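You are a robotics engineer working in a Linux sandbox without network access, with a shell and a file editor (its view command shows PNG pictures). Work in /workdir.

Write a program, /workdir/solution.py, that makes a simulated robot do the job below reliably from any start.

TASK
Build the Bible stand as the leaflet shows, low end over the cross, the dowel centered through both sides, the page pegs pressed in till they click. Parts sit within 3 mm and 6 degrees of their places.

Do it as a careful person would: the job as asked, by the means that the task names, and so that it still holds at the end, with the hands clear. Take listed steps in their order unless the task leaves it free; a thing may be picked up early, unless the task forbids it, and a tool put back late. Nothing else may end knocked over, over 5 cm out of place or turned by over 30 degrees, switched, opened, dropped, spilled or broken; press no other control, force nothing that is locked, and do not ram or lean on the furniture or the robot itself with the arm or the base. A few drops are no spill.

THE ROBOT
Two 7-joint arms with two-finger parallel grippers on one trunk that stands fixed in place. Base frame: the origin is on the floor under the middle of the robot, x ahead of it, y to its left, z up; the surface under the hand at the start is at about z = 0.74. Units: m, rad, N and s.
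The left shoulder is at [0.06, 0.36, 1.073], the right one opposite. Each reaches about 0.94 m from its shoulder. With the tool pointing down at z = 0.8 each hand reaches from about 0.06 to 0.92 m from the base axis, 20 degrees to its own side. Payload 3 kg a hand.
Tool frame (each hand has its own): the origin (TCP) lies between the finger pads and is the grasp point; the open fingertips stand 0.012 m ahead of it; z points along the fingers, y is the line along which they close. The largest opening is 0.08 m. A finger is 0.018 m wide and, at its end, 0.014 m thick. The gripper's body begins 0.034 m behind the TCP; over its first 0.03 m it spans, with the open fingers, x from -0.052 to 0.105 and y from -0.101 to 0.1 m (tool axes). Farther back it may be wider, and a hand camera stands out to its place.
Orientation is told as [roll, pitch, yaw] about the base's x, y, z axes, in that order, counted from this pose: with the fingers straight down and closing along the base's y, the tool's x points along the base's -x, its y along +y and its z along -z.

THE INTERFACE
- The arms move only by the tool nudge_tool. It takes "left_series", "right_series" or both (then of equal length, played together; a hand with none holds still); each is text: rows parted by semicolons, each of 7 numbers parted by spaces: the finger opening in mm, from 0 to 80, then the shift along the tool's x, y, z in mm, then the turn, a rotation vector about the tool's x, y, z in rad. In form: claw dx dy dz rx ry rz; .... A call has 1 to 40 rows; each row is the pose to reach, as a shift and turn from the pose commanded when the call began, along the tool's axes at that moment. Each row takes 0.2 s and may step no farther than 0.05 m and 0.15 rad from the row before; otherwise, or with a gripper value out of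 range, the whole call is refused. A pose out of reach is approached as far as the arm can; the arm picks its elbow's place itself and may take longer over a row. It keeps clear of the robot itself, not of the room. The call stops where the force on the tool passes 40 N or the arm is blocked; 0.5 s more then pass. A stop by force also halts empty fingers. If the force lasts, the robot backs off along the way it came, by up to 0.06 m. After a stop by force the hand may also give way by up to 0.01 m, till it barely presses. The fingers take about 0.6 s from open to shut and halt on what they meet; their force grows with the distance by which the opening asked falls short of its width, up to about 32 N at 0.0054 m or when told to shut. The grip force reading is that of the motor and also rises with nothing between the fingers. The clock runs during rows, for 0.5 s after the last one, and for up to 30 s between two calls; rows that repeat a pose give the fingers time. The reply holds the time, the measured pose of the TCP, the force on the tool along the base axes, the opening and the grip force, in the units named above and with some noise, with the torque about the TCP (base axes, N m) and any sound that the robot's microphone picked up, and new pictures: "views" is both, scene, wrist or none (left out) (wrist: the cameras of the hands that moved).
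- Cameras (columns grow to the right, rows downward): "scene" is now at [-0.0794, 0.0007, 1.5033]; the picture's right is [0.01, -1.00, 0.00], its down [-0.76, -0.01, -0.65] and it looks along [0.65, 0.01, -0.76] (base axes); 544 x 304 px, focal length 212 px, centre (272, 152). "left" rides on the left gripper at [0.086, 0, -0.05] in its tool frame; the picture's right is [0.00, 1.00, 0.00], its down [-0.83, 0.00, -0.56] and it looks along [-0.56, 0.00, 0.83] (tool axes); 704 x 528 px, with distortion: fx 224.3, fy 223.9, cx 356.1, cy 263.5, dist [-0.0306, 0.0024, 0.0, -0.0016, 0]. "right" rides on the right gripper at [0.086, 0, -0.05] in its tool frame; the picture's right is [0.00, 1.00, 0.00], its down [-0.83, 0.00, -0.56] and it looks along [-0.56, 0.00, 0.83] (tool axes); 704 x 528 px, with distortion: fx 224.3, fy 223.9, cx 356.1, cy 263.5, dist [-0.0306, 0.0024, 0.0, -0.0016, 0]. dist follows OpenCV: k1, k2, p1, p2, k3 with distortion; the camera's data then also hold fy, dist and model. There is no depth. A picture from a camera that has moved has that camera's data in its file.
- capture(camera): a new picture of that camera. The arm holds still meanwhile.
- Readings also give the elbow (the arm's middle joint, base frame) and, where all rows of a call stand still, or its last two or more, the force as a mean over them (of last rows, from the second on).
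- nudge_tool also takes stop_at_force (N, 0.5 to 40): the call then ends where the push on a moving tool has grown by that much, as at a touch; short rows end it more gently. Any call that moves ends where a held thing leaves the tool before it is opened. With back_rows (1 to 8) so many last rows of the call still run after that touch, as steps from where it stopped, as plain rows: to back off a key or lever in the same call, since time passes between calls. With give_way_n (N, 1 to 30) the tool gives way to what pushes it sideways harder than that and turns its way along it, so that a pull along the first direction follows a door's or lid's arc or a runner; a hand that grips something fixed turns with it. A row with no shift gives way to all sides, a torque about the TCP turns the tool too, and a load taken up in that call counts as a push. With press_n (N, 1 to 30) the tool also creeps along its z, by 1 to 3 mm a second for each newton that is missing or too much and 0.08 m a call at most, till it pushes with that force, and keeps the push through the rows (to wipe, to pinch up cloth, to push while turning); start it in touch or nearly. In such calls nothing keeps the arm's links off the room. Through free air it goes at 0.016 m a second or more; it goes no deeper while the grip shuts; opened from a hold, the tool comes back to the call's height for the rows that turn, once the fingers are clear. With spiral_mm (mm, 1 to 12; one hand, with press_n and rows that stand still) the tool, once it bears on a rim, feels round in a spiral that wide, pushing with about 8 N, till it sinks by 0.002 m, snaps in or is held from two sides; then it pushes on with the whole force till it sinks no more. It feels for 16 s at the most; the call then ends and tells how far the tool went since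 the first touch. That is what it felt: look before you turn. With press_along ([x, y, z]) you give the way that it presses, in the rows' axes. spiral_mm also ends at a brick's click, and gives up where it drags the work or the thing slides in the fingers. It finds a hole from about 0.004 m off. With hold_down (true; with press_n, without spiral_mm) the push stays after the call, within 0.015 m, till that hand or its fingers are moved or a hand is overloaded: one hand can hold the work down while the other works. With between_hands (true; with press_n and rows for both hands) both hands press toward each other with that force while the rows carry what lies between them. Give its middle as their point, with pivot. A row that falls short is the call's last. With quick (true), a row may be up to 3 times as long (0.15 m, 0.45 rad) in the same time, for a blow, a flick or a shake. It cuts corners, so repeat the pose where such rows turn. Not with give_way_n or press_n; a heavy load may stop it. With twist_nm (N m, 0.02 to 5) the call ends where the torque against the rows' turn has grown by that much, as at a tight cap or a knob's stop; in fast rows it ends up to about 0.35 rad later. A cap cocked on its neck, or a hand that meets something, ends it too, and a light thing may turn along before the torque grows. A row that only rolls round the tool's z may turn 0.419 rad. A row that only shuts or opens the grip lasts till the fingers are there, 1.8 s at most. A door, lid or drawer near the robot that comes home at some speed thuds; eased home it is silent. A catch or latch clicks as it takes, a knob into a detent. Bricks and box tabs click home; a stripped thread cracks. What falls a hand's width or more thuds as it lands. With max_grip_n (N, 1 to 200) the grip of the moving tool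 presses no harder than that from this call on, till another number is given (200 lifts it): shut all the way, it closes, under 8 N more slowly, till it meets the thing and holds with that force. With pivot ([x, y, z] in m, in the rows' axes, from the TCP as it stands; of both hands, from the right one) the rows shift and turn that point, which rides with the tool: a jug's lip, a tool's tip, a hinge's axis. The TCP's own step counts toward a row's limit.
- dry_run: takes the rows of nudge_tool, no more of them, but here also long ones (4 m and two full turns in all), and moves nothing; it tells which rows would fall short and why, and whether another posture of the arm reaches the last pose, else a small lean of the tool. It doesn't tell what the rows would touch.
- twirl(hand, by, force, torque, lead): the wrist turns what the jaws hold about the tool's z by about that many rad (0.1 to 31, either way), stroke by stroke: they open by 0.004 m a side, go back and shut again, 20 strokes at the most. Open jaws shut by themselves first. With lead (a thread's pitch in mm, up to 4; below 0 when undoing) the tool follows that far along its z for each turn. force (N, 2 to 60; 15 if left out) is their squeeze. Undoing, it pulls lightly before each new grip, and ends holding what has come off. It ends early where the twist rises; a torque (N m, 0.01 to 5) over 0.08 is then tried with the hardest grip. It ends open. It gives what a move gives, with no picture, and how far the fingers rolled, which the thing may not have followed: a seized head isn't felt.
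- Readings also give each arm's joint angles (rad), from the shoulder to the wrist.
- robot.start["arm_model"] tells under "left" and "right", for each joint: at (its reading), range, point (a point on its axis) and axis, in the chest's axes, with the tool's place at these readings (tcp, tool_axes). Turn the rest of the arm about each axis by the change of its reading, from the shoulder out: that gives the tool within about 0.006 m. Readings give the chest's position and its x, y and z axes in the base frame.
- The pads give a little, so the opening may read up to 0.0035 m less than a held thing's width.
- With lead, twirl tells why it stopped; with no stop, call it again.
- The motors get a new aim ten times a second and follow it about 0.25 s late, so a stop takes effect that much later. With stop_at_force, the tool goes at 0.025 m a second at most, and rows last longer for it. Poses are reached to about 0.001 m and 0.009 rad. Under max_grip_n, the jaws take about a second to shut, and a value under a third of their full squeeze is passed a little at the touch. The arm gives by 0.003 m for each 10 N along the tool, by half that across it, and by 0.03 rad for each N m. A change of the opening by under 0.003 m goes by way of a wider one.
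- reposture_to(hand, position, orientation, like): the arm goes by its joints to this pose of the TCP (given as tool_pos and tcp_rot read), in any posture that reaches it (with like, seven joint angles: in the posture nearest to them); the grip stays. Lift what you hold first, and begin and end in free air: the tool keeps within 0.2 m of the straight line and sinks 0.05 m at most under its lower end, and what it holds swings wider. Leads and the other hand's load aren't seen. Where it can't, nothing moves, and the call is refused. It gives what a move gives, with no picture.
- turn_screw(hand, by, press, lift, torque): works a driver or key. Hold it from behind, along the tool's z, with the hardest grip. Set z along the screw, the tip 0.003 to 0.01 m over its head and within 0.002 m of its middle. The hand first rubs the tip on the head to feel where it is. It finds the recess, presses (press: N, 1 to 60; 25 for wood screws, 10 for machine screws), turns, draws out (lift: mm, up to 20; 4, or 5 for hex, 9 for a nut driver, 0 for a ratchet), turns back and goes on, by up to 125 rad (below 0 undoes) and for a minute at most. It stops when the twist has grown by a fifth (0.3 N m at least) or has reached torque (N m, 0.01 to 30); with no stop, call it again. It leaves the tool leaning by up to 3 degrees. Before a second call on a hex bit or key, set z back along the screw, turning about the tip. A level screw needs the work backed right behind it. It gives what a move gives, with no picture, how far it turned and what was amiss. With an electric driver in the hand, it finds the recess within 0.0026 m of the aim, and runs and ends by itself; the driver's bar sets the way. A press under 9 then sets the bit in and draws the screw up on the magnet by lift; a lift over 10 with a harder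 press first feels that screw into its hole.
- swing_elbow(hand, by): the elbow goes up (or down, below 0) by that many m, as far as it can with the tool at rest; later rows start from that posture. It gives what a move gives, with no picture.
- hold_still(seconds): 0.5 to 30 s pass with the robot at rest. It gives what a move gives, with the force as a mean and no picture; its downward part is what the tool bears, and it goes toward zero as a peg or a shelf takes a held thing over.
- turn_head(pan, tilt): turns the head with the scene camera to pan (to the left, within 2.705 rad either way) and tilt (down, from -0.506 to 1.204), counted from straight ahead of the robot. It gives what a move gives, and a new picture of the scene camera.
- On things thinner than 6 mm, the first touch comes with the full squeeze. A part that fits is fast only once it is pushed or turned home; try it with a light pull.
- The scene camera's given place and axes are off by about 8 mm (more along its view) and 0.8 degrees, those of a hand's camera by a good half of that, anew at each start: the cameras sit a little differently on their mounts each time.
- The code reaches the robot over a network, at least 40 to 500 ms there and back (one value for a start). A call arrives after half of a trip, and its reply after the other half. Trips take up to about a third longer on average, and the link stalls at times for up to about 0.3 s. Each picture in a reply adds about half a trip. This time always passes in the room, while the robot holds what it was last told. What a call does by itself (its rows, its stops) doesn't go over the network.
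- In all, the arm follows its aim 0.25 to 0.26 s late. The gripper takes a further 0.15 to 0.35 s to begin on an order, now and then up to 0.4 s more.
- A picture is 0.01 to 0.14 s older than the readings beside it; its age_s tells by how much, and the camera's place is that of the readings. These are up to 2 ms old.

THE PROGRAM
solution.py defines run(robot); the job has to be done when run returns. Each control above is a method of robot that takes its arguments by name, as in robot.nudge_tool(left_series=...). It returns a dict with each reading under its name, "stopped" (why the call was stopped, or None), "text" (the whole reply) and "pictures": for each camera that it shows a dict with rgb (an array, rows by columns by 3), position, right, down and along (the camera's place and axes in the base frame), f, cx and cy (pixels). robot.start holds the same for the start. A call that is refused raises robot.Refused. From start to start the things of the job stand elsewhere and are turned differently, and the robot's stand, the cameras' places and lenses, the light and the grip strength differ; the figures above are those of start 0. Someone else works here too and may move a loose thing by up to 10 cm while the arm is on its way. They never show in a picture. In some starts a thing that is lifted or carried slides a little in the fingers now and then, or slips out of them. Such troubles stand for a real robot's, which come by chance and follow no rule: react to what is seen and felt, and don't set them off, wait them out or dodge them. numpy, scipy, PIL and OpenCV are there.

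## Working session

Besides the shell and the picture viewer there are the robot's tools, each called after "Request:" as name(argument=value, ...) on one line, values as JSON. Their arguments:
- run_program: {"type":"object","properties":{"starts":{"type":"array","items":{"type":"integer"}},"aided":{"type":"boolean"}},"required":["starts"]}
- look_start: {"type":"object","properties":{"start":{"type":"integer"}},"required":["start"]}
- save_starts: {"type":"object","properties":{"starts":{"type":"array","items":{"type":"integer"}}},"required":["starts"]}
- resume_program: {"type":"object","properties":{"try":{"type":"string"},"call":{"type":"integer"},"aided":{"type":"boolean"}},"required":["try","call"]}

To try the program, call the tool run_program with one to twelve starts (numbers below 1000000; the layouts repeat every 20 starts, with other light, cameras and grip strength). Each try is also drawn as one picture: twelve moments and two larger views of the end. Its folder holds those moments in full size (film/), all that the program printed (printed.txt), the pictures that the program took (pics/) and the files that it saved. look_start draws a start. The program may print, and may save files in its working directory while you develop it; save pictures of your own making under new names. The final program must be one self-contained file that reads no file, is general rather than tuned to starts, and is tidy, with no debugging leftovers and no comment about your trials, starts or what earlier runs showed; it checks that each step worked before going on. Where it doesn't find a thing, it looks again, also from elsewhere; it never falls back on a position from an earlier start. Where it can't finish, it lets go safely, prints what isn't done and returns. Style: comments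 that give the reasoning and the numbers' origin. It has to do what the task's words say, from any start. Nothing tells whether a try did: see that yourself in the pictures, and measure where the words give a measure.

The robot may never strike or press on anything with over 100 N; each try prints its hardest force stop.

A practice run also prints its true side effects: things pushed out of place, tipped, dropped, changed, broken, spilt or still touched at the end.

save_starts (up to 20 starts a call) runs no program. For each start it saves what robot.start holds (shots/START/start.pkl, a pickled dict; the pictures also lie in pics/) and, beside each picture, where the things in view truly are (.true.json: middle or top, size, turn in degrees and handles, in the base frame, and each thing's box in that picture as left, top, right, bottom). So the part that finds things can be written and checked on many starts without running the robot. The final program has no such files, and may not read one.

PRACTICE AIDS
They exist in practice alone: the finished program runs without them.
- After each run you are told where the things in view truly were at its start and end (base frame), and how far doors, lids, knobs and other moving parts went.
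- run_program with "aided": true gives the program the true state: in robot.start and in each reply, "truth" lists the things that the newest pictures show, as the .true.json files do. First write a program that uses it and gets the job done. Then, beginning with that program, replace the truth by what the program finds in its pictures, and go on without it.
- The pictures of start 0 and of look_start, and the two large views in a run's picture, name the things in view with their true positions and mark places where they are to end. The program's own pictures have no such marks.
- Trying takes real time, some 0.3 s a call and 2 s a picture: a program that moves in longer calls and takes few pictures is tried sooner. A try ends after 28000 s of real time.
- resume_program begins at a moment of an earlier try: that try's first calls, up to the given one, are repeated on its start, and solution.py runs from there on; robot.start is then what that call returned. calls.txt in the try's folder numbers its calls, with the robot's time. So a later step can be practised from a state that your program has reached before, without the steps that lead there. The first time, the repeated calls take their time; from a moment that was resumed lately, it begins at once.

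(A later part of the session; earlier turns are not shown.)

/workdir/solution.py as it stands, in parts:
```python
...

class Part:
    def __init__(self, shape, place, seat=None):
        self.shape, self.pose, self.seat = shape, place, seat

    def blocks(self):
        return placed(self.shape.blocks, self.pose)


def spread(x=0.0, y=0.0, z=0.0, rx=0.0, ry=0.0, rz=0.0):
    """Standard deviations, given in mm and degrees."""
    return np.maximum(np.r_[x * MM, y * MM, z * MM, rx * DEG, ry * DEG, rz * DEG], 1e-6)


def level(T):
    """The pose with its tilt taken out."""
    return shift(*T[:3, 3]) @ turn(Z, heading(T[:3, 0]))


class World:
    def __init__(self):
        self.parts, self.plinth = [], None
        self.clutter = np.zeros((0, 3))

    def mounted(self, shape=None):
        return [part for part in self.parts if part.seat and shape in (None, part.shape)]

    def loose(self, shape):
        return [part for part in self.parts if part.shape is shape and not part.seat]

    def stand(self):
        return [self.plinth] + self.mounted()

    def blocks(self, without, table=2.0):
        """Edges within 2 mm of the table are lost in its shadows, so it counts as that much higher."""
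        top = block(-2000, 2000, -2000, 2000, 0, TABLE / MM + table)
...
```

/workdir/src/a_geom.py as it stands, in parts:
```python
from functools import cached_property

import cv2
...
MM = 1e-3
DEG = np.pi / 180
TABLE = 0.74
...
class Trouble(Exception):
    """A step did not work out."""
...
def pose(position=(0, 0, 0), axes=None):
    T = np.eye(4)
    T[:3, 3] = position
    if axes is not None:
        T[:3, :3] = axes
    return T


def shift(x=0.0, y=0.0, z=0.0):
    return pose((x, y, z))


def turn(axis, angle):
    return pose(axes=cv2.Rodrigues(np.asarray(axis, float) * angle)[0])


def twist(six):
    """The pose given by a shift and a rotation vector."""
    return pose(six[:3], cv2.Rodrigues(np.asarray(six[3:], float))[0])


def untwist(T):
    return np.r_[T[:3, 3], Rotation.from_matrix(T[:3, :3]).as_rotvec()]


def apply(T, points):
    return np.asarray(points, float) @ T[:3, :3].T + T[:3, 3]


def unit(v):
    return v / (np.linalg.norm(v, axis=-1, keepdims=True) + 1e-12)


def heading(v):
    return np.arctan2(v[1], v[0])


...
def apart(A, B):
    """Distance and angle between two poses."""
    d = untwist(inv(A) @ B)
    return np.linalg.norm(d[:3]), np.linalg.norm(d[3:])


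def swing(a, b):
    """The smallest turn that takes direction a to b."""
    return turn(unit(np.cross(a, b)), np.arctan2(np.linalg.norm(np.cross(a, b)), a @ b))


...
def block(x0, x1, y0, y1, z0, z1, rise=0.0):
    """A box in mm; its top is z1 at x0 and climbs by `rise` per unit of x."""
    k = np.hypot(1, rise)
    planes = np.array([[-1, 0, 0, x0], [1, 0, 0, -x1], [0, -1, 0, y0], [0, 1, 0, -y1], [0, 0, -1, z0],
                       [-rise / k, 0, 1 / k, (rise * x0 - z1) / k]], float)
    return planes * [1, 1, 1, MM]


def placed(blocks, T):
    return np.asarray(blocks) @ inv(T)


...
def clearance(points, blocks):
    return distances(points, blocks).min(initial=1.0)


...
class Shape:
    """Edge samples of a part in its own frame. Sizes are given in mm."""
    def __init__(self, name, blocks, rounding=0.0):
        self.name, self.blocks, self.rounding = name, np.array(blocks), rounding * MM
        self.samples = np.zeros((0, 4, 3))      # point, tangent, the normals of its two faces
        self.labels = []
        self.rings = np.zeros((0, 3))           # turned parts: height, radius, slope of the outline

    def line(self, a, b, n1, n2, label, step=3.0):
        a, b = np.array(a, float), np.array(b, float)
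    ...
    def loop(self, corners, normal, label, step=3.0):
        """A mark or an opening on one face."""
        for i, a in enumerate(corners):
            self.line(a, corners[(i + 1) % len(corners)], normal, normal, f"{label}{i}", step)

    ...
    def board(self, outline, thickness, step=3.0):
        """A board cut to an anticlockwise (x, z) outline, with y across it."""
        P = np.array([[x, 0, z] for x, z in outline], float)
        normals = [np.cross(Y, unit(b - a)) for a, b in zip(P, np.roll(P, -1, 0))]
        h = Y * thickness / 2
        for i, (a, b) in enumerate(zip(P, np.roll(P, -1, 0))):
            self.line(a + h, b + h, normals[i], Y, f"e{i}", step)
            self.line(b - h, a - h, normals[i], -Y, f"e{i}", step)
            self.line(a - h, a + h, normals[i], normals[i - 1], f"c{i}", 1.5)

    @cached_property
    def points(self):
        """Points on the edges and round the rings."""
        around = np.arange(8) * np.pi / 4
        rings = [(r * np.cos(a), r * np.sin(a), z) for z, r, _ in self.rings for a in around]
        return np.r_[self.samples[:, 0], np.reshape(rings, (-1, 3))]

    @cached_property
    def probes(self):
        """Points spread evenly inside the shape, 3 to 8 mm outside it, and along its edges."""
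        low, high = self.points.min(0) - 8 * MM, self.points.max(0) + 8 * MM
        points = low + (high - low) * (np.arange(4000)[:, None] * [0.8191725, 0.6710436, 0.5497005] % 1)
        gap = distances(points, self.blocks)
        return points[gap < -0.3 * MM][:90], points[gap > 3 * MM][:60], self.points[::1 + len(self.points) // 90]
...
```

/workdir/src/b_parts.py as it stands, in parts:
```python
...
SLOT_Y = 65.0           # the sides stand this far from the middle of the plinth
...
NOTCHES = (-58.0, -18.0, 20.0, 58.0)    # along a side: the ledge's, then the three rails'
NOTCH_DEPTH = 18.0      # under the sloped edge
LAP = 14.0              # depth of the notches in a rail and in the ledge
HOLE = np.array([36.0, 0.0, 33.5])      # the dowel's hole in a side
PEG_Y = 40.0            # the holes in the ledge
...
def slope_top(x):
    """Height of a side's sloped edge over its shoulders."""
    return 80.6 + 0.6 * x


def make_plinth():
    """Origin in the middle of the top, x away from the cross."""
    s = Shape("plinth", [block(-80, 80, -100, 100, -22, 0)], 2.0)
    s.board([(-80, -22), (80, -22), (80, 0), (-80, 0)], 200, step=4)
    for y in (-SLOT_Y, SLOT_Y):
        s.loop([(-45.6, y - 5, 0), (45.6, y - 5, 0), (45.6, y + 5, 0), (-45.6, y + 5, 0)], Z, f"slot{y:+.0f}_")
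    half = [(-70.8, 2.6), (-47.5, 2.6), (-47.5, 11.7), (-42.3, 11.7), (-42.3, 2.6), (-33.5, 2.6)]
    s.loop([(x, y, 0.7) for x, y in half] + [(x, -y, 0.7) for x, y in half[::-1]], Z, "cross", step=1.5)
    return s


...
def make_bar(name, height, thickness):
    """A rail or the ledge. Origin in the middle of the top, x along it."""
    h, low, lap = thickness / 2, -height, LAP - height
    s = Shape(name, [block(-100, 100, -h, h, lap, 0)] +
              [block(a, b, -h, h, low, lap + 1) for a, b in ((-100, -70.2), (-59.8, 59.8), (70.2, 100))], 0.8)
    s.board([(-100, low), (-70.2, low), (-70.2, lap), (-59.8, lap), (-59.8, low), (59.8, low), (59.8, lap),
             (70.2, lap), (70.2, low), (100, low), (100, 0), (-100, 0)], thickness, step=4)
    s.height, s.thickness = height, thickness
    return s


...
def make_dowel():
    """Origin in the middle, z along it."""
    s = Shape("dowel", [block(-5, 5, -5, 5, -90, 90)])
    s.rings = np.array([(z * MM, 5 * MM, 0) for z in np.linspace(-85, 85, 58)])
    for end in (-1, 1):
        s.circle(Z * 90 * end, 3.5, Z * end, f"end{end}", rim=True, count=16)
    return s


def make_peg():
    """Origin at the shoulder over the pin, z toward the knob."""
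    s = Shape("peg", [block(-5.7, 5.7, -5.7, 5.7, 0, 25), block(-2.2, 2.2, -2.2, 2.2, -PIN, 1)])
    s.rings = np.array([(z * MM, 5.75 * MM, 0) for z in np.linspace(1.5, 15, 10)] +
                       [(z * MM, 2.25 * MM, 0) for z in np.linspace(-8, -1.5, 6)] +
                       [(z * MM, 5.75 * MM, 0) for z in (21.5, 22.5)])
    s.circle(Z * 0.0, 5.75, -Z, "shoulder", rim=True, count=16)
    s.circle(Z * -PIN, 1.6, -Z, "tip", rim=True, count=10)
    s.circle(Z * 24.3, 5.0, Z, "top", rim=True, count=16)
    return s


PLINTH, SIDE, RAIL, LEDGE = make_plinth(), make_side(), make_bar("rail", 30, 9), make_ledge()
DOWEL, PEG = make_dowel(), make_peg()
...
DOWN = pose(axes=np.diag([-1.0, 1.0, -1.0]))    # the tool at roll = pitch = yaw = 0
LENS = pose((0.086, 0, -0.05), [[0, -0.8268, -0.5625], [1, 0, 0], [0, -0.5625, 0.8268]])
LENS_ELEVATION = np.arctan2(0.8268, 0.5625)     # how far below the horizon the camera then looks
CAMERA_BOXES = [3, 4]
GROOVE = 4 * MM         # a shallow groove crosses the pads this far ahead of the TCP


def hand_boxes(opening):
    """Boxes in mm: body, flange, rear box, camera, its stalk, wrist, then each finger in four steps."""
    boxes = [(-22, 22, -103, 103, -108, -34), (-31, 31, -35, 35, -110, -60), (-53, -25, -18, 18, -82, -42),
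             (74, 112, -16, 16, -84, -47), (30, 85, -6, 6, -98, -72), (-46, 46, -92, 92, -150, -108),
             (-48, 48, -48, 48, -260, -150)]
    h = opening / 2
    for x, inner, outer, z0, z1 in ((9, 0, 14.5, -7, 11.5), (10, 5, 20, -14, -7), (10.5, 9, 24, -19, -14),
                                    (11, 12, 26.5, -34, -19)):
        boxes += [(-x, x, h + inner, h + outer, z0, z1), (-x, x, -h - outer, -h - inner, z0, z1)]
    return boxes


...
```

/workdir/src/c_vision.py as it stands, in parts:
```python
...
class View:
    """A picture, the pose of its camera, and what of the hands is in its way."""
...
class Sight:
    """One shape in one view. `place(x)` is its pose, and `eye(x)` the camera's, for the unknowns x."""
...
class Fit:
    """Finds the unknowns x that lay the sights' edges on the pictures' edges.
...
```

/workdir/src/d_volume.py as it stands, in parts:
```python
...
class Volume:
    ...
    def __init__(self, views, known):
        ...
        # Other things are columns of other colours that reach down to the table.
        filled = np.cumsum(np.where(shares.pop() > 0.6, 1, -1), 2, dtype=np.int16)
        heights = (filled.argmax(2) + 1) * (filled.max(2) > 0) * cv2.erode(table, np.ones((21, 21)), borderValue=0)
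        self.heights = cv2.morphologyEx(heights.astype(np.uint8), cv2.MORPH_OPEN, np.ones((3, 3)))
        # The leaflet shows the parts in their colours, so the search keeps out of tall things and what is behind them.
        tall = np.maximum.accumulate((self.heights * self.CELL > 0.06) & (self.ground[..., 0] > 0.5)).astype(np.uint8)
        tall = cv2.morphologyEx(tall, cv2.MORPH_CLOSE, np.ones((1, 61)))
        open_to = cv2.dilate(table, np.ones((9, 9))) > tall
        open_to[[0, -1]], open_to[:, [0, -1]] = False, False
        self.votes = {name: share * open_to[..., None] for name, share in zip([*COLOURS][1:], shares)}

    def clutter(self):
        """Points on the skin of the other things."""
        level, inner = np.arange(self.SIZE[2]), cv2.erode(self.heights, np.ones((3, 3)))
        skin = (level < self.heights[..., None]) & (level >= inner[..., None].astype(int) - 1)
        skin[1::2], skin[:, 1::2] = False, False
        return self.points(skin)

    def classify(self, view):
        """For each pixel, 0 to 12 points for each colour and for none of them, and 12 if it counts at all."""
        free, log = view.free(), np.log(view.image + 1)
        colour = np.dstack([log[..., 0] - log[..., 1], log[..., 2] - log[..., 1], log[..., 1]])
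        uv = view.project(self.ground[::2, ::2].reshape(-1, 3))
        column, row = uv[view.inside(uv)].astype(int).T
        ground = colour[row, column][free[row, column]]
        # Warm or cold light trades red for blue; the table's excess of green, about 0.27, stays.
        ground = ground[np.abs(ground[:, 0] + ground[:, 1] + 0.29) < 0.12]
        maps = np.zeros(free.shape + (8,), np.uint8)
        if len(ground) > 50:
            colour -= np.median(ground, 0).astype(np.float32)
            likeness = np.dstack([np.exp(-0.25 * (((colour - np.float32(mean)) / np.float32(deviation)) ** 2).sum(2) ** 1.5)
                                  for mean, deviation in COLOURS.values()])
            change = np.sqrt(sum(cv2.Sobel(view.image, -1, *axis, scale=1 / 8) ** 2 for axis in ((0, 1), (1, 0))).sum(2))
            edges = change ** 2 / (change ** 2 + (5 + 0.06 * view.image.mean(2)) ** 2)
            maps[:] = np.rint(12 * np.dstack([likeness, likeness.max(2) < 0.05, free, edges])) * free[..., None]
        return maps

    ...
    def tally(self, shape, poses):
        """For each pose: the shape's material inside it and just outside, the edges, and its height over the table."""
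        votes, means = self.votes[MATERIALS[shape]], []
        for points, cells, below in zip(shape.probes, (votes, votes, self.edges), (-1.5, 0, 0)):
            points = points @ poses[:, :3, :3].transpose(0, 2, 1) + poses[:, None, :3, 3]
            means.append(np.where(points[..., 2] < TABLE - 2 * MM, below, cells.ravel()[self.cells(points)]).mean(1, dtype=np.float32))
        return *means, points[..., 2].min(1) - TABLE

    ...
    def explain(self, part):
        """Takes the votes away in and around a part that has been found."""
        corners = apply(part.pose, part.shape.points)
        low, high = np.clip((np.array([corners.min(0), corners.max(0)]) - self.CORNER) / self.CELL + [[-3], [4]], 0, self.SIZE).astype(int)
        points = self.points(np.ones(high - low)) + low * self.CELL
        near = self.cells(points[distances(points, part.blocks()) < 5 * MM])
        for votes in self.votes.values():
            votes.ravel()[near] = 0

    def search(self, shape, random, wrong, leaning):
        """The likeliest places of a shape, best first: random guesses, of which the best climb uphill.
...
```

View /workdir/dev/a.png

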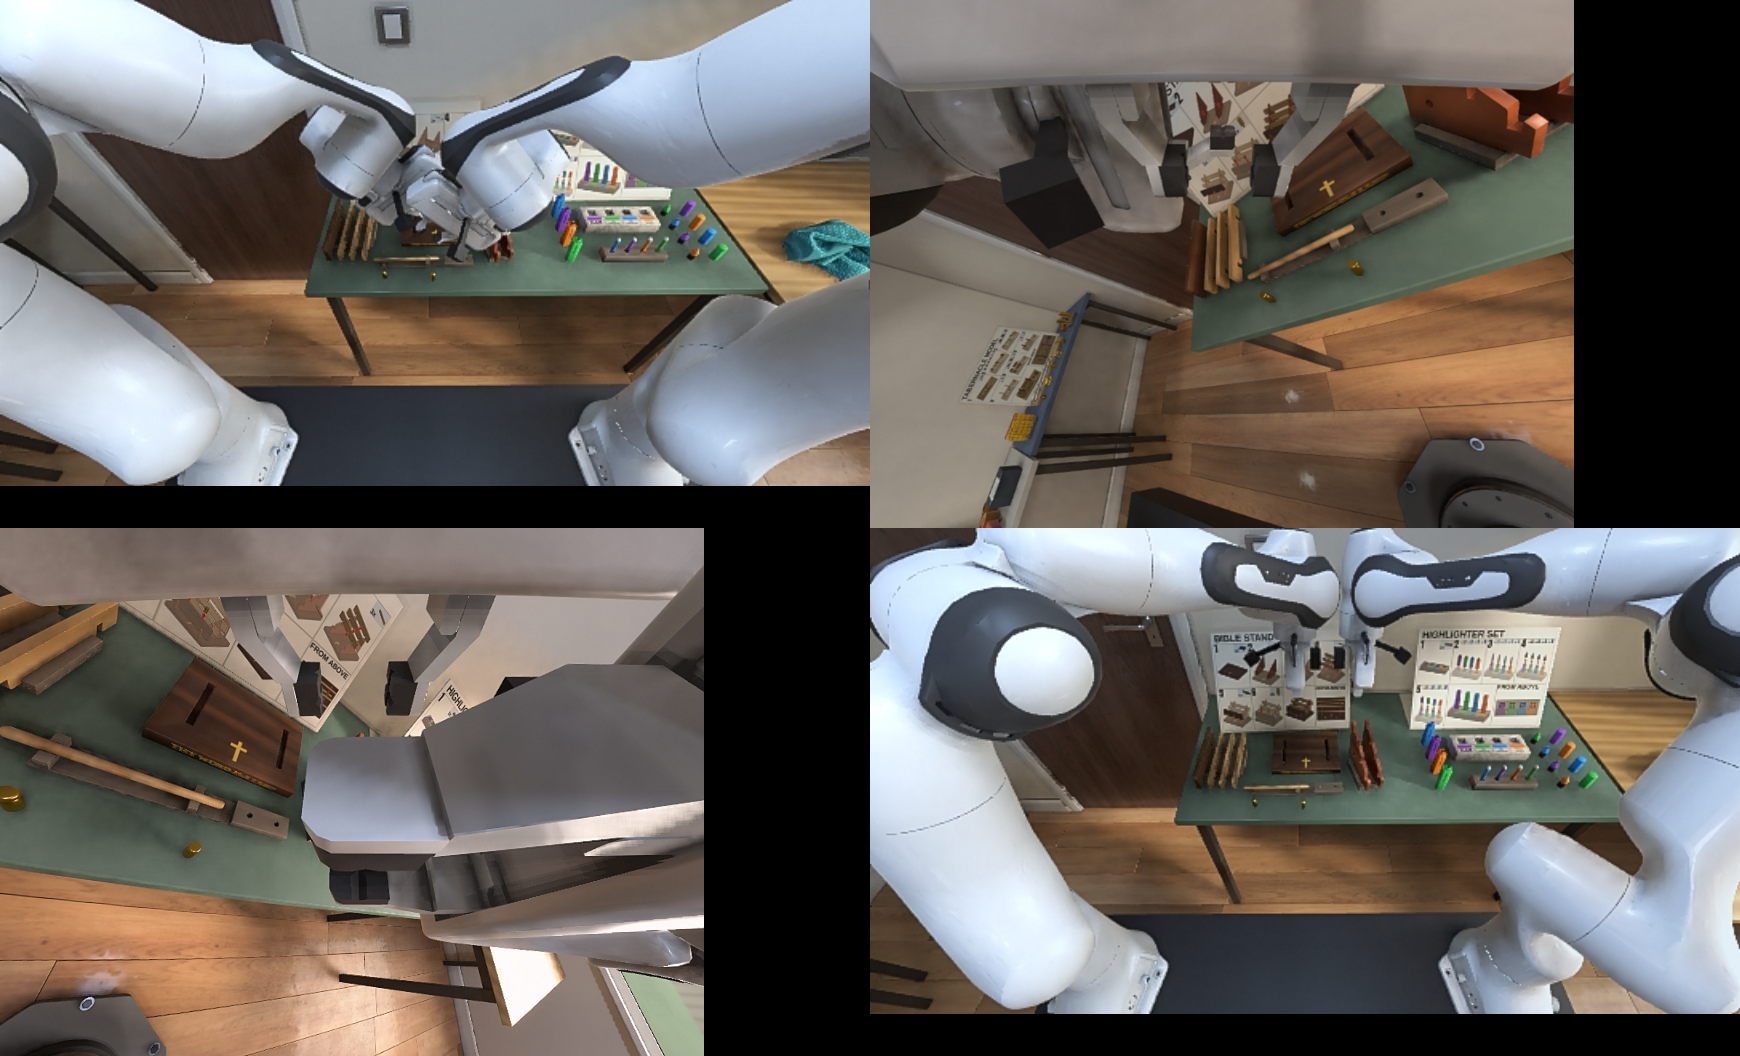

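```bash
cd /workdir && cp -r src /tmp/src_old && python3 - <<'E'
import re
def sub(f,a,b,n=1):
    s=open(f).read(); assert a in s,(f,a); open(f,'w').write(s.replace(a,b,n))
A='src/a_geom.py'
sub(A,'from functools import cached_property\n','import heapq\nfrom functools import cache, cached_property\nfrom itertools import product\n')
sub(A,'''def swing(a, b):
    """The smallest turn that takes direction a to b."""
    return turn(unit(np.cross(a, b)), np.arctan2(np.linalg.norm(np.cross(a, b)), a @ b))
''','''def frame_of(position, z, x):
    """The pose with this z axis whose x axis comes nearest to `x`."""
    z = unit(z)
    y = unit(np.cross(z, x))
    return pose(position, np.c_[np.cross(y, z), y, z])
''')
sub(A,'''    @cached_property
    def probes(self):''','''    @cached_property
    def middle(self):
        return (self.points.min(0) + self.points.max(0)) / 2

    @cached_property
    def probes(self):''')
sub(A,'''        self.rings = np.zeros((0, 3))           # turned parts: height, radius, slope of the outline
''','''        self.rings = np.zeros((0, 3))           # turned parts: height, radius, slope of the outline
        self.symmetries = [np.eye(4)]           # the turns that leave it as it is
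''')
s=open(A).read()
s=s.rstrip('\n')+'''


class Part:
    """A shape in a pose; `seat` is set once it is mounted."""

    def __init__(self, shape, place):
        self.shape, self.pose, self.seat = shape, place, None

    def blocks(self):
        return placed(self.shape.blocks, self.pose)

    def points(self):
        return apply(self.pose, self.shape.points)

    def middle(self):
        return apply(self.pose, self.shape.middle)

    def gap(self, other):
        """How near the two come to each other; below zero if they overlap."""
        T = inv(self.pose) @ other.pose
        return min(clearance(apply(T, other.shape.points), self.shape.blocks),
                   clearance(apply(inv(T), self.shape.points), other.shape.blocks))

    def twins(self):
        """The poses that mean the same. Of a turned part, the first has its x axis pointing down."""
        T = frame_of(self.pose[:3, 3], self.pose[:3, 2], 0.02 * X - Z) if self.shape.turned else self.pose
        return [T @ S for S in self.shape.symmetries]

    def twin(self, near):
        """The one of them that is turned most like another pose."""
        T = max(self.twins(), key=lambda T: (T * near)[:3, :3].sum())
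        return frame_of(T[:3, 3], T[:3, 2], near[:3, 0]) if self.shape.turned else T
'''
open(A,'w').write(s)
B='src/b_parts.py'
sub(B,'s.loop([(-45.6, y - 5, 0), (45.6, y - 5, 0), (45.6, y + 5, 0), (-45.6, y + 5, 0)], Z, f"slot{y:+.0f}_")','s.loop([(x, y + dy, -0.3) for x, dy in ((-45.6, -5), (45.6, -5), (45.6, 5), (-45.6, 5))], Z, f"slot{y:+.0f}_")')
sub(B,'s.loop([(x, y, 0.7) for x, y in half] + [(x, -y, 0.7) for x, y in half[::-1]]','s.loop([(x, y, 0.3) for x, y in half] + [(x, -y, 0.3) for x, y in half[::-1]]')
sub(B,'''    s.height, s.thickness = height, thickness
''','''    s.height, s.thickness = height, thickness
    s.symmetries.append(turn(Z, np.pi))
''')
sub(B,'''rim=True, count=16)
    return s


def make_peg''','''rim=True, count=16)
    s.symmetries = [turn(Z, a * DEG) @ turn(X, flip) for a in range(0, 360, 8) for flip in (0, np.pi)]
    return s


def make_peg''')
sub(B,'''"top", rim=True, count=16)
''','''"top", rim=True, count=16)
    s.symmetries = [turn(Z, a * DEG) for a in range(0, 360, 15)]
''')
s=open(B).read()
s=s[:s.index('def hand_boxes')]+'''FINGERTIP = 11.5 * MM   # ahead of the TCP
FINGER = 9 * MM         # half its width


@cache
def hand_shape(opening):
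    """Boxes in mm: body, flange, rear box, camera, its stalk, wrist, then each finger in four steps."""
    boxes = [(-22, 22, -103, 103, -108, -34), (-31, 31, -35, 35, -110, -60), (-53, -25, -18, 18, -82, -42),
             (74, 112, -16, 16, -84, -47), (30, 85, -6, 6, -98, -72), (-46, 46, -92, 92, -150, -108),
             (-48, 48, -48, 48, -260, -150)]
    h = opening / 2
    for x, inner, outer, z0, z1 in ((9, 0, 14.5, -7, 11.5), (10, 5, 20, -14, -7), (10.5, 9, 24, -19, -14),
                                    (11, 12, 26.5, -34, -19)):
        boxes += [(-x, x, h + inner, h + outer, z0, z1), (-x, x, -h - outer, -h - inner, z0, z1)]
    s = Shape("hand", [block(*box) for box in boxes])
    corners = np.array([[*product(box[:2], box[2:4], box[4:])] for box in boxes])
    s.points = MM * np.concatenate([np.linspace(box[i], box[i + k], 2 + int(np.abs(box[i + k] - box[i]).max() / 20))
                                    for box in corners for i in range(8) for k in (1, 2, 4) if not i & k])
    return s


def hand(tool, opening):
    return Part(hand_shape(round(opening)), tool)
'''
s=s.replace('this far ahead of the TCP\n\n\nFINGERTIP','this far ahead of the TCP\nFINGERTIP')
open(B,'w').write(s)
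D='src/d_volume.py'
sub(D,'''        corners = apply(part.pose, part.shape.points)
''','''        corners = part.points()
''')
sub(D,'''        open_to[[0, -1]], open_to[:, [0, -1]] = False, False
''','''        open_to[[0, -1]], open_to[:, [0, -1]] = False, False
        self.safe = cv2.erode(np.uint8(open_to), np.ones((41, 41)), borderValue=0) > 0
''')
sub(D,'''    def classify(self, view):''','''    def spots(self):
        """Points on the table, 3 cm apart and 6 cm from its edges and the leaflet."""
        return self.ground[::10, ::10][self.safe[::10, ::10]]

    def classify(self, view):''')
E
cat > src/e_arms.py <<'E'


# --------------------------------------------------------------------------
# Moving an arm.
# --------------------------------------------------------------------------

HIGH = TABLE + 0.24     # at this height an empty hand clears the stand, 148 mm tall, however it leans


def hand_pose(position, yaw=0.0, pitch=0.0, roll=0.0):
    return pose(position, Rotation.from_euler("xyz", [roll, pitch, yaw]).as_matrix()) @ DOWN


def hand_angles(tool):
    """Yaw, pitch and roll."""
    R = tool @ DOWN
    return np.array([heading(R[:, 0]), -np.arcsin(np.clip(R[2, 0], -1, 1)), np.arctan2(R[2, 1], R[2, 2])])


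def eye_pose(position, yaw, elevation):
    """The tool's pose that puts its camera at this position, looking so far below the horizon."""
    axes = hand_pose((0, 0, 0), yaw, elevation - LENS_ELEVATION)
    return shift(*(position - apply(axes, LENS[:3, 3]))) @ axes


def raised(T, height):
    return shift(z=max(0.0, height - T[2, 3])) @ T


def path(stops, pace):
    """Rows on straight lines through the stops. The yaw is swept as a number, so the wrist never winds up."""
    poses = []
    for start, goal in zip(stops, stops[1:]):
        a, b = np.r_[start[:3, 3], hand_angles(start)], np.r_[goal[:3, 3], hand_angles(goal)]
        count = int(max(np.linalg.norm(b[:3] - a[:3]) / pace, np.abs(b[3:] - a[3:]).sum() / 0.13)) + 1
        poses += [hand_pose(row[:3], *row[3:]) for row in np.linspace(a, b, count + 1)[1:]]
    return poses


class Arm:
    """Moves are worked out from the measured pose, so errors do not add up."""

    def __init__(self, robot, name):
        self.robot, self.name = robot, name
        self.sign = 1 if name == "left" else -1
        self.opening, self.clicked = 80.0, False
        self.mount, self.offsets = np.eye(4), []
        self.part, self.grip = None, None       # what it holds, and the pose of that in the tool's frame
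        self.read(robot.start)

    def read(self, reply):
        self.tool = hand_pose(reply[self.name + "_tool_pos"], *reply[self.name + "_tcp_rot"][::-1])
        self.width = reply[self.name + "_gripper_width"] / MM
        if self.part and self.width < 2:
            part, self.part = self.part, None
            raise Trouble(f"the {part.shape.name} slipped out of the fingers")
        if self.part:
            self.part.pose = self.tool @ self.grip

    def series(self, poses):
        rows = [untwist(inv(self.tool) @ T) / [MM, MM, MM, 1, 1, 1] for T in poses]
        return {self.name + "_series": "; ".join(f"{self.opening:.1f} " + " ".join(f"{v:.4f}" for v in row) for row in rows)}

    def play(self, poses, **options):
        """Runs one row for each pose; returns why it stopped early, or None."""
        for first in range(0, len(poses), 40):
            reply = self.robot.nudge_tool(**self.series(poses[first:first + 40]), views="none", **options)
            self.clicked |= any(sound in reply["text"] for sound in ("snap", "click"))
            self.read(reply)
            if reply["stopped"]:
                return reply["stopped"]
        return None

    def strain(self, tool, lean=65):
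        """A cost for how awkward a pose is. Near the table the hand may lean 65 degrees before the arm's links come too low."""
        yaw, pitch, _ = hand_angles(tool) / DEG
        slant = np.arccos(np.clip(-tool[2, 2], -1, 1)) / DEG
        if not -175 < self.sign * yaw < 95 or abs(pitch) > 65 or slant > lean:     # the yaw's limits are the last joint's
            return np.inf
        return abs(self.sign * yaw + 20) / 60 + (slant / 45) ** 2 + 15 * max(0, -self.sign * tool[1, 3])

    def reaches(self, *goals):
        """Whether the arm could go by way of HIGH to the first goal, and on to the others."""
        poses = path([self.tool, raised(self.tool, HIGH), raised(goals[0], HIGH), *goals], 45 * MM)
        return "fall short" not in self.robot.dry_run(**self.series(poses[::-1][::1 + len(poses) // 40][::-1]))["text"]

    def move(self, *goals, pace=45 * MM, exact=True):
        """Through free air; the last pose is repeated till the arm, which lags by 0.25 s, is at rest.

        Rows count from the commanded pose, which lies off the measured one after a push; hence the second go.
        """
        for _ in range(2):
            poses, goals = path([self.tool, *goals], pace), goals[-1:]
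            stopped = self.play(poses + poses[-1:] * 2)
            if stopped:
                raise Trouble(f"the {self.name} arm was stopped: {stopped}")
            distance, angle = apart(self.tool, goals[0])
            if not exact or distance < 6 * MM and angle < 4 * DEG:
                return
        raise Trouble(f"the {self.name} arm does not reach where it should")

    def travel(self, goal, height=HIGH, exact=True):
        """Up, across and down."""
        self.move(raised(self.tool, height), raised(goal, height), goal, exact=exact)

    def settle(self, goal, tip=(0, 0, 0), way=Z, tolerance=0.35 * MM):
        """Brings a point that rides with the tool onto the line through its goal along `way`.

        The arm answers in steps of about 1 mm and 9 mrad, so this corrects by a share of
        the measured error till that is small, and leaves the turn alone once it is within a step.
        """
        for attempt in range(14):
            miss = apply(goal, tip) - apply(self.tool, tip)
            angles = untwist(inv(self.tool) @ goal)[3:]
            angles[np.abs(angles) < (0.005 if attempt < 8 else 0.009)] = 0
            along = miss @ way
            if not angles.any() and abs(along) < 1.2 * MM and np.linalg.norm(miss - along * way) < tolerance * (1 + attempt / 10):
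                return
            share = 1.0 if np.linalg.norm(miss) > 2 * MM else 0.6
            aim = shift(*share * miss) @ self.tool @ shift(*tip) @ twist(np.r_[0, 0, 0, 0.8 * angles]) @ inv(shift(*tip))
            if self.play(path([self.tool, aim], 8 * MM) + [aim], stop_at_force=12):
                raise Trouble(f"the {self.name} hand met something while lining up")

    def slide(self, vector, pace, force):
        """A straight move that ends at a touch; returns whether it did.

        A stop takes 0.25 s, and the arm pushes 3 N harder for each mm it goes on,
        so where a touch is likely the pace (m a row) should be about 1 mm.
        """
        count = int(np.linalg.norm(vector) / pace) + 1
        poses = [shift(*vector * min(1, k / count)) @ self.tool for k in range(1, count + 3)]
        return self.play(poses, stop_at_force=force) is not None

    def fingers(self, opening):
        self.opening = min(opening, 80)
        self.play([self.tool] * 4)

    def hold(self, part, grip):
        self.part, self.grip = part, grip
        part.pose = self.tool @ grip

    def release(self, gap=10):
        self.part = None
        self.fingers(self.width + gap)

    def back_off(self, distance=0.035):
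        self.move(self.tool @ shift(z=-distance), pace=8 * MM, exact=False)

    def blocks(self):
        return hand(self.tool, self.width).blocks()

    def remount(self, mount, views):
        self.mount = mount
        for view in views:
            view.eye = view.nominal @ mount

    def capture(self):
        """A picture's camera data are steadier than the readings, but lie beside them by a fixed offset."""
        picture = self.robot.capture(camera=self.name)["pictures"][self.name]
        axes = Rotation.from_matrix(np.c_[picture["right"], picture["down"], picture["along"]]).as_matrix()
        self.offsets.append(picture["position"] - apply(self.tool, LENS[:3, 3]))
        nominal = pose(picture["position"] - np.mean(self.offsets, 0), axes)
        own = np.delete(self.blocks(), CAMERA_BOXES, 0)
        return View(picture, nominal, self.mount, np.concatenate([own, self.other.blocks()]))
E
cat > src/f_world.py <<'E'


# --------------------------------------------------------------------------
# What is known of the table.
# --------------------------------------------------------------------------

PLINTH_TOP = TABLE + 22 * MM
FOUND = 0.45            # edge support: a part in its true place gives 0.5 to 0.9, a wrong place under 0.4
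KIT = {PLINTH: 1, SIDE: 2, RAIL: 3, DOWEL: 1, LEDGE: 1, PEG: 2}
FLIPS = {PLINTH: [Z], RAIL: [X], LEDGE: [X], PEG: [X]}


class Seat:
    """Where a part belongs, in mm from the middle of the plinth's top."""

    def __init__(self, name, shape, position, axes=np.eye(4)):
        self.name, self.shape, self.pose = name, shape, shift(*np.array(position) * MM) @ axes


def bar_top(shape, x):
    return slope_top(x) - NOTCH_DEPTH - LAP + shape.height


ACROSS = turn(Z, -90 * DEG)
# In the leaflet's order. The rails go in from the lowest up, so that the hand never reaches down beside one.
# The hands hold the dowel along its x axis, which leans 12 degrees to keep them off the leaflet.
SEATS = ([Seat("right side", SIDE, (0, -SLOT_Y, 0)), Seat("left side", SIDE, (0, SLOT_Y, 0)),
          Seat("dowel", DOWEL, HOLE, turn(Y, 78 * DEG) @ turn(X, -90 * DEG))] +
         [Seat(f"{name} rail", RAIL, (x, 0, bar_top(RAIL, x)), ACROSS) for name, x in zip(("low", "middle", "top"), NOTCHES[1:])] +
         [Seat("ledge", LEDGE, (NOTCHES[0], 0, bar_top(LEDGE, NOTCHES[0])), ACROSS)] +
         [Seat(f"{name} peg", PEG, (NOTCHES[0], y, bar_top(LEDGE, NOTCHES[0]))) for name, y in (("right", -PEG_Y), ("left", PEG_Y))])


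def spread(x=0.0, y=0.0, z=0.0, rx=0.0, ry=0.0, rz=0.0):
    """Standard deviations, given in mm and degrees."""
    return np.maximum(np.r_[x * MM, y * MM, z * MM, rx * DEG, ry * DEG, rz * DEG], 1e-6)


def level(T):
    """The pose with its tilt taken out."""
    return shift(*T[:3, 3]) @ turn(Z, heading(T[:3, 0]))


class World:
    def __init__(self):
        self.parts = []
        self.clutter, self.spots = np.zeros((0, 3)), []

    @property
    def plinth(self):
        return next((part for part in self.parts if part.shape is PLINTH), None)

    def mounted(self, shape=None):
        return [part for part in self.parts if part.seat and shape in (None, part.shape)]

    def loose(self, shape):
        return [part for part in self.parts if part.shape is shape and not part.seat]

    def missing(self, shape):
        return KIT[shape] - sum(part.shape is shape for part in self.parts)

    def stand(self):
        return [self.plinth] + self.mounted()

    def empty_seats(self):
        return [seat for seat in SEATS if all(part.seat is not seat for part in self.parts)]

    def place_of(self, seat):
        """A seat's pose in the room. Once both sides stand, the rest goes by them."""
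        frame, sides = self.plinth.pose, self.mounted(SIDE)
        if len(sides) == 2 and seat.shape is not SIDE:
            right, left = (side.pose[:3, 3] for side in sorted(sides, key=lambda side: side.seat.pose[1, 3]))
            frame = shift(*(left + right) / 2) @ turn(Z, heading(left - right) - 90 * DEG)
        return frame @ seat.pose

    def sits(self, part, seat):
        """The task allows 3 mm and 6 degrees, less what the cameras may be off. A peg that has not clicked stands higher."""
        place, middle = self.place_of(seat), shift(*part.shape.middle)
        distance, angle = apart(part.twin(place) @ middle, place @ middle)
        return part.shape is seat.shape and distance < (1.8 if part.shape is PEG else 2.3) * MM and angle < 5 * DEG

    # ---- Following parts that are known

    def blocks(self, without):
        """Edges within 2 mm of the table are lost in its shadows, so it counts as that much higher."""
        table = block(-2000, 2000, -2000, 2000, 0, TABLE / MM + 2)
        return np.concatenate([part.blocks() for part in self.parts if part is not without] + [[table]])

    def fit(self, group, views, frame, deviations, search=True):
        """Fits parts as one rigid body; the deviations are along the axes of `frame`. Nothing is moved yet."""
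        sights = []
        for part in group:
            others, inside = self.blocks(part), inv(frame) @ part.pose
            sights += [Sight(view, part.shape, lambda x, inside=inside: frame @ twist(x) @ inside, others) for view in views]
        fit = Fit(sights, deviations, search)
        fit.motion = frame @ twist(fit.x) @ inv(frame)
        return fit

    def locate(self, group, views, frame, *ranges):
        """Moves the parts to the best fit. A wider range counts only if it fits clearly better."""
        best = None
        for deviations in ranges:
            fit = self.fit(group, views, frame, deviations)
            if best is None or fit.support > best.support + 0.025:
                best = fit
        if best.support < FOUND:
            raise Trouble(f"the {group[0].shape.name} is not where it was")
        for part in group:
            part.pose = best.motion @ part.pose
        return best

    def camera_error(self, views, parts, far):
        """The change of camera, common to the views, that fits them to the parts; about `far` mm at most."""
        sights = [Sight(view, part.shape, lambda x, T=part.pose: T, self.blocks(part), lambda x, T=view.eye: T @ twist(x))
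                  for view in views for part in parts]
        return twist(Fit(sights, far * spread(1, 1, 1, 0.15, 0.15, 0.15), search=False).x)

    def see_resting(self, part, views):
        """A thing at rest keeps its height and tilt, and one picture would tell those badly."""
        frame = shift(*part.middle())
        self.locate([part], views, frame, spread(1.5, 1.5, 0.2, 0.1, 0.1, 0.7), spread(6, 6, 0.2, 0.1, 0.1, 3))

    def see_held(self, arm, views):
        """Between the pads a part can slide and turn in their plane, and hardly otherwise."""
        ranges = [spread(far, 0.3, far, 0.3, 0.8 * far, 0.3) for far in (1.5, 5, 14)]
        self.locate([arm.part], views, arm.tool, *ranges)
        arm.grip = inv(arm.tool) @ arm.part.pose

    def see_stand(self, views):
        """Finds the stand, then sets each camera right by it, so that what is measured next is measured against it."""
        self.locate(self.stand(), views, self.plinth.pose, spread(1, 1, rz=0.4), spread(6, 6, rz=2.5))
        for view in views:
            view.eye = view.eye @ self.camera_error([view], self.stand(), 0.3)
        # Each side has 0.5 mm of play in its slot.
        for side in self.mounted(SIDE):
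            side.pose = self.fit([side], views, side.pose, spread(0.3, 0.2), search=False).motion @ side.pose

    # ---- Finding parts

    def refit(self, part, views, far, along=0):
        """Fits a part in all six ways, by about `far` mm at its ends and `along` mm lengthwise; returns the support."""
        inside = part.shape.probes[0]
        if part.shape is PLINTH:
            part.pose = level(shift(z=PLINTH_TOP - part.pose[2, 3]) @ part.pose)
            deviations = far * spread(1, 1, rz=0.6)
        else:
            deviations = far * MM / np.r_[1, 1, 1, part.shape.levers]
            deviations[inside.var(0).argmax()] += along * MM
        fit = self.fit([part], views, part.pose @ shift(*inside.mean(0)), deviations, search=far > 1)
        part.pose = fit.motion @ part.pose
        return fit.support

    def examine(self, shape, guess, volume, views):
        """The part that lies near a guess, or None."""
        part = Part(shape, guess)
        support = self.refit(part, views, 2.5)
        if support < 0.7 * FOUND:
            return None
        # Colours hardly tell a part from itself moved lengthwise, turned about or upside down; its edges do.
        middle = shift(*shape.middle)
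        flips = [np.eye(4)] + [middle @ turn(axis, np.pi) @ inv(middle) for axis in FLIPS.get(shape, [])]
        for other in [Part(shape, part.pose @ flip) for flip in flips]:
            better = self.refit(other, views, 1.5, 0.06 * np.ptp(shape.points, axis=0).max() / MM)
            if better > support:
                support, part = better, other
        inside, outside, _, height = volume.tally(shape, part.pose[None])
        # The top of a rail would pass for the dowel, but for the wood beside it.
        if support > FOUND and inside > 0.33 and height > -3 * MM and (shape is not DOWEL or outside < 0.3 * inside):
            return part
        return None

    def discover(self, shape, volume, views, random, leaning):
        """Adds what it finds of the missing parts of this shape, looking in their seats first."""
        wrong = []
        for attempt in range(3):
            if not self.missing(shape):
                return
            if attempt:
                guesses = volume.search(shape, random, wrong, leaning)[:5]
            else:
                guesses = [self.place_of(seat) for seat in SEATS if seat.shape is shape and self.plinth]
            for guess in guesses:
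                if self.missing(shape) and volume.tally(shape, guess[None])[0] > 0.3:
                    part = self.examine(shape, guess, volume, views)
                    if part:
                        self.parts.append(part)
                        volume.explain(part)
                    elif attempt:
                        wrong.append(guess)

    def find_all(self, views):
        """Keeps the parts that are still where they were, and searches the table for the others."""
        for part in list(self.parts):
            if self.refit(part, views, 1.5, 2) < FOUND:
                self.parts.remove(part)
        random = np.random.default_rng(len(views))
        for attempt in range(2):
            volume = Volume(views, self.blocks(None)[:-1])
            if not attempt:
                self.clutter, self.spots = volume.clutter(), volume.spots()
            for part in self.parts:
                volume.explain(part)
            for leaning, shape in product((False, True)[:attempt + 1], KIT):
                self.discover(shape, volume, views, random, leaning)
            if not any(map(self.missing, KIT)):
                return

    def assign_seats(self):
        for part in self.parts:
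            part.seat = None
        for seat, part in product(SEATS if self.plinth else [], self.parts):
            if self.sits(part, seat):
                part.seat = seat

    # ---- Room

    def crowding(self, body, want, without=()):
        """A cost of 1 for each mm by which a body has less than `want` mm of room; infinite where it hits."""
        if body.points()[:, 2].min() < TABLE - 0.5 * MM:
            return np.inf
        cost = 0
        for part in self.parts:
            room = np.inf if part in without else body.gap(part) / MM
            if room < -1:
                return np.inf
            cost += max(0, want - room)
        # The clutter is known to a few cells only, and rather too large.
        room = clearance(apply(inv(body.pose), self.clutter[np.linalg.norm(self.clutter - body.middle(), axis=1) < 0.2]), body.shape.blocks)
        return cost + max(0, want - 4 - room / MM)
E
cat > src/g_plan.py <<'E'


# --------------------------------------------------------------------------
# Choosing how to hold a part. Costs are counted like mm of missing room.
# --------------------------------------------------------------------------

BACK = 0.03             # the fingers come in along the tool's z from this far
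HALF_WAY = -46.0        # with the dowel's middle here, the hand at its tail is 3 mm from the side


class Grasp:
    """`held` is the tool's pose in the part's frame; `width` and `gap` are the mm between the pads and how much wider they open.

    `lean` tips the hand against the part; the closing fingers then tip the part too.
    """

    def __init__(self, cost, held, width, gap, lean=np.eye(4)):
        self.cost, self.held, self.tool = cost, held, lean @ held
        self.width, self.opening = width, width + gap


def both_ways(*angles):
    return [0] + [sign * angle for angle in angles for sign in (-1, 1)]


def by_edge(x, z, pitch, flip=0):
    """Across the thickness of a board."""
    return hand_pose((x * MM, 0, z * MM), pitch=pitch * DEG) @ turn(Z, flip * np.pi)


def by_width(x, z, width, thickness, rolls):
    """Grasps for a board that lies flat or nearly so: across `width`, the fingertips 1 mm short of its underside."""
    for face, flip, pitch, roll in product((-90, 90), (0, 1), both_ways(15, 30), rolls):
        sin, cos = abs(np.sin(roll * DEG)), np.cos(roll * DEG)
        depth = max(thickness / 2 - 1, (width * sin - thickness * cos) / 2 + 2) * MM - FINGER * abs(np.sin(pitch * DEG))
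        held = (shift(x * MM, 0, z * MM) @ turn(X, (face + roll) * DEG) @ hand_pose(-depth * Z, flip * np.pi, pitch * DEG) @
                shift(z=-FINGERTIP))
        for gap in (16, 8):
            yield abs(pitch) / 4 + abs(roll) / 3, held, width * cos + thickness * sin, gap


def side_grasps():
    # On a tooth of the sloped edge: best square to the slope and over the centre of weight, at x = 8.
    for x, depth, pitch, gap in product((8, 39, -38), (19, 9), (-31, -15, 0, -45), (9, 6)):
        yield Grasp(abs(x - 8) / 12 + (19 - depth) / 4 + abs(pitch + 31) / 8, by_edge(x, slope_top(x) - depth, pitch), 9, gap)
    # A side that leans on something may have any edge on top.
    edges = [(67, 20, 90), (67, 60, 90), (67, 100, 90), (-67, 18, -90), (-30, -5, 180), (30, -5, 180), (39, 95, -31), (-38, 49, -31)]
    for (x, z, pitch), extra, flip in product(edges, both_ways(25), (0, 1)):
        yield Grasp(8 + abs(extra) / 10, by_edge(x, z, pitch + extra, flip), 9, 12)
    # Only the low end fits between the fingers: one pad on the shoulder, one on the tip of the first tooth.
    for cost, *rest in by_width(-66, 21, 42, 9, both_ways(15)):
        yield Grasp(8 + cost, *rest)


def bar_grasps(bar):
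    # 8 mm off the middle the hand's rear box and its camera both pass the sides.
    foot = shift(z=-bar.height * MM)
    for x, depth, pitch, roll, gap in product((-8, -30, 30, -85, 85), (4, 1, -2), both_ways(15, 30), both_ways(5, 10, 15), (14, 10, 6)):
        cost = abs(x + 8) / 15 + (4 - depth) / 2 + abs(pitch) / 6 + abs(roll) / 3 + abs(gap - 10) / 8
        yield Grasp(cost, by_edge(x, -depth, pitch), bar.thickness, gap, foot @ turn(X, roll * DEG) @ inv(foot))
    # Upside down or flat, it is held off its middle, which is left for the other hand, and clear of the notches.
    for x in (-45, 45, -85, 85, -20, 20):
        yield Grasp(12, by_edge(x, 4 - bar.height, 180), bar.thickness, 10)
        for cost, *rest in by_width(x, -bar.height / 2, bar.height, bar.thickness, both_ways(15, 30, 45)) if x < 0 else []:
            yield Grasp(4 + abs(x) / 30 + cost, *rest)


def dowel_grasps():
    # In the pads' groove; or, off the table, with the fingertips 0.7 mm short of its underside.
    for reach, tilt, gap in product((80, 45, 0, -45, -80), both_ways(10, 20, 30), (12, 7)):
        cost, axes = (80 - reach) / 20 + abs(tilt) / 3, hand_pose(-reach * MM * Z, pitch=(tilt - 90) * DEG)
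        yield Grasp(cost, axes @ shift(z=-GROOVE), 10, gap)
        yield Grasp(cost + 3, shift(4.3 * MM - FINGER * abs(np.sin(tilt * DEG))) @ axes @ shift(z=-FINGERTIP), 10, gap)


def peg_grasps():
    for tilt, height, gap in product(both_ways(15, 30), (16, 20), (16, 8)):
        yield Grasp(abs(tilt) / 4 + (height - 16) / 2, hand_pose(height * MM * Z, pitch=tilt * DEG) @ shift(z=-GROOVE), 11.5, gap)
    # A lying peg is held in the pads' corners: the hand then leans as far one way at the table as the other way at the ledge.
    for (tilt, height), gap in product(((-45, 14), (-36, 13), (-54, 16), (-90, 21)), (16, 8)):
        held = hand_pose((5 * MM, 0, height * MM), pitch=tilt * DEG) @ shift(FINGER, 0, -FINGERTIP)
        yield Grasp(12 + abs(tilt + 45) / 6, held, 11.5, gap)


GRASPS = {SIDE: [*side_grasps()], RAIL: [*bar_grasps(RAIL)], LEDGE: [*bar_grasps(LEDGE)], DOWEL: [*dowel_grasps()], PEG: [*peg_grasps()]}


def cheapest(options, costs):
    """The least total of what costs(*option) yields, and that option. The sums grow only while they may still win."""
    options = list(options)
    heap = [(0.0, i, costs(*option)) for i, option in enumerate(options)]
    while heap:
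        total, i, rest = heapq.heappop(heap)
        more = next(rest, None)
        if more is None:
            return total, options[i]
        if more < np.inf:
            heapq.heappush(heap, (total + more, i, rest))
    return np.inf, None


def way_in(tool):
    """Over a grasp, before it, and at it."""
    return [shift(z=0.06) @ tool @ shift(z=-BACK), tool @ shift(z=-BACK), tool]


class Plan:
    """Ways to bring a part to one seat. With `ask`, the robot is asked whether its arms reach the poses."""

    def __init__(self, world, seat, arms):
        self.world, self.seat, self.arms = world, seat, arms
        self.known = {}

    def landing(self, arm, part, held, width, ask=False):
        """The cost of setting a part in when it is held like this, and the symmetry to turn it by."""
        world, place, dowel = self.world, self.world.place_of(self.seat), self.seat.shape is DOWEL

        def costs(symmetry):
            if dowel:
                way = [place @ shift(z=y * MM) @ held for y in (HALF_WAY, -90, -130, -170)]
            else:
                way = [shift(z=height) @ place @ symmetry @ held for height in (0, 0.025)]
            yield arm.strain(way[0]) + (np.inf if dowel and arm.sign > 0 else 0)
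            for tool in way + [way[0] @ shift(z=-BACK)]:
                yield world.crowding(hand(tool, width + 10), 3, [part])
            yield 0 if not ask or arm.reaches(*way[::-1]) else np.inf

        return cheapest(zip(part.shape.symmetries[:1 if dowel else None]), costs)

    def remembered(self, method, arm, part, grasp):
        key = method, arm, part, grasp.held.tobytes()
        if key not in self.known:
            self.known[key] = method(arm, part, grasp.held, grasp.width)[0]
        return self.known[key]

    def meeting(self, giver, part, held, tool, ask):
        """Where the part is to be for a change of hands: each wrist on its own side, both hands leaning alike."""
        taker, tools = giver.other, np.array([held, tool])
        wrists = apply(held, -0.2 * Z) - apply(tool, -0.2 * Z)
        # Its z runs from the right wrist to the left one and its x down.
        pair = frame_of(tools[:, :3, 3].mean(0), giver.sign * wrists, tools[:, :3, 2].sum(0) + 0.01 * held[:3, 1])
        centre = np.maximum(self.world.plinth.pose[:3, 3] - 0.11 * X, [0.42, -1, 0])

        def costs(T):
            yield giver.strain(T @ held, 100) + taker.strain(T @ tool, 100) + 20 * (apply(T, pair[:3, 3])[2] - TABLE)
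            for body in (Part(part.shape, T), hand(T @ held, 60), hand(T @ tool, 30), hand(T @ tool @ shift(z=-0.09), 30)):
                yield self.world.crowding(body, 30, [part])
            yield 0 if not ask or giver.reaches(T @ held) and taker.reaches(T @ tool @ shift(z=-0.09), T @ tool) else np.inf

        places = [frame_of([*centre[:2], TABLE + height], apply(turn(Z, yaw * DEG), Y), apply(turn(Y, pitch * DEG), -Z)) @ inv(pair)
                  for height, yaw, pitch in product((0.17, 0.23, 0.29), both_ways(25, 50), both_ways(25))]
        return cheapest(zip(places), costs)

    def handover(self, giver, part, held, width, ask=False):
        """The cost of having the other hand take the part and set it in; its grasp, and the symmetry that goes with it."""
        def costs(grasp, symmetry):
            yield grasp.cost + 5 * np.linalg.norm((symmetry @ grasp.tool - grasp.held)[:3, :3]) * 1e-3
            yield self.remembered(self.landing, giver.other, part, grasp)
            for back in (0, 0.02, 0.05):
                tool = symmetry @ grasp.held @ shift(z=-back)
                room = min(hand(held, width + 10).gap(hand(tool, grasp.opening)),
                           hand(held @ shift(z=-back), width + 10).gap(hand(symmetry @ grasp.held, grasp.opening))) / MM
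                yield np.inf if room < 5 or part.gap(hand(part.pose @ tool, grasp.opening)) < 1.5 * MM else max(0, 15 - room) / 3
            yield self.meeting(giver, part, held, symmetry @ grasp.held, ask)[0]

        grasps = [grasp for grasp in GRASPS[part.shape] if np.allclose(grasp.tool, grasp.held) and grasp.opening > grasp.width + 8]
        return cheapest(product(grasps if part.shape is not PEG else [], part.shape.symmetries), costs)

    def pick(self, parts, arms):
        """The part, arm and grasp to begin with, and which of the part's twin poses the grasp refers to."""
        world = self.world

        def costs(part, arm, grasp, place):
            # The nearer a part lies to the stand, the more it is in the way, and the harder to get at later.
            yield grasp.cost + 400 * np.linalg.norm((part.middle() - world.plinth.middle())[:2])
            way = way_in(place @ grasp.tool)
            yield arm.strain(way[-1])
            room = part.gap(hand(way[-1], grasp.opening)) / MM
            yield np.inf if room < -1 else max(0, 4.5 - room)
            for tool, weight in zip(way[::-1], (2.5, 0.5, 0.5)):
                yield weight * world.crowding(hand(tool, grasp.opening), 4, [part])
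            landing = self.remembered(self.landing, arm, part, grasp)
            yield min(landing, 20)
            if landing > 20:
                # A change of hands, or failing that, a change of place on the table.
                yield min(self.remembered(self.handover, arm, part, grasp), landing - 20, 60)
            yield 0 if arm.reaches(*way) else np.inf

        options = [(part, arm, grasp, place) for part in parts for place in part.twins() for arm in arms for grasp in GRASPS[part.shape]]
        option = cheapest(options, costs)[1]
        if option is None:
            raise Trouble(f"there is no room to take a {self.seat.shape.name}")
        return option
E
sed -i 's/            yield grasp.cost + 5 \* np.linalg.norm((symmetry @ grasp.tool - grasp.held)\[:3, :3\]) \* 1e-3/            yield grasp.cost/' src/g_plan.py; git mv 2>/dev/null; mv src/g_task.py /tmp/g_task_old.py
```

```text
(no output)
```

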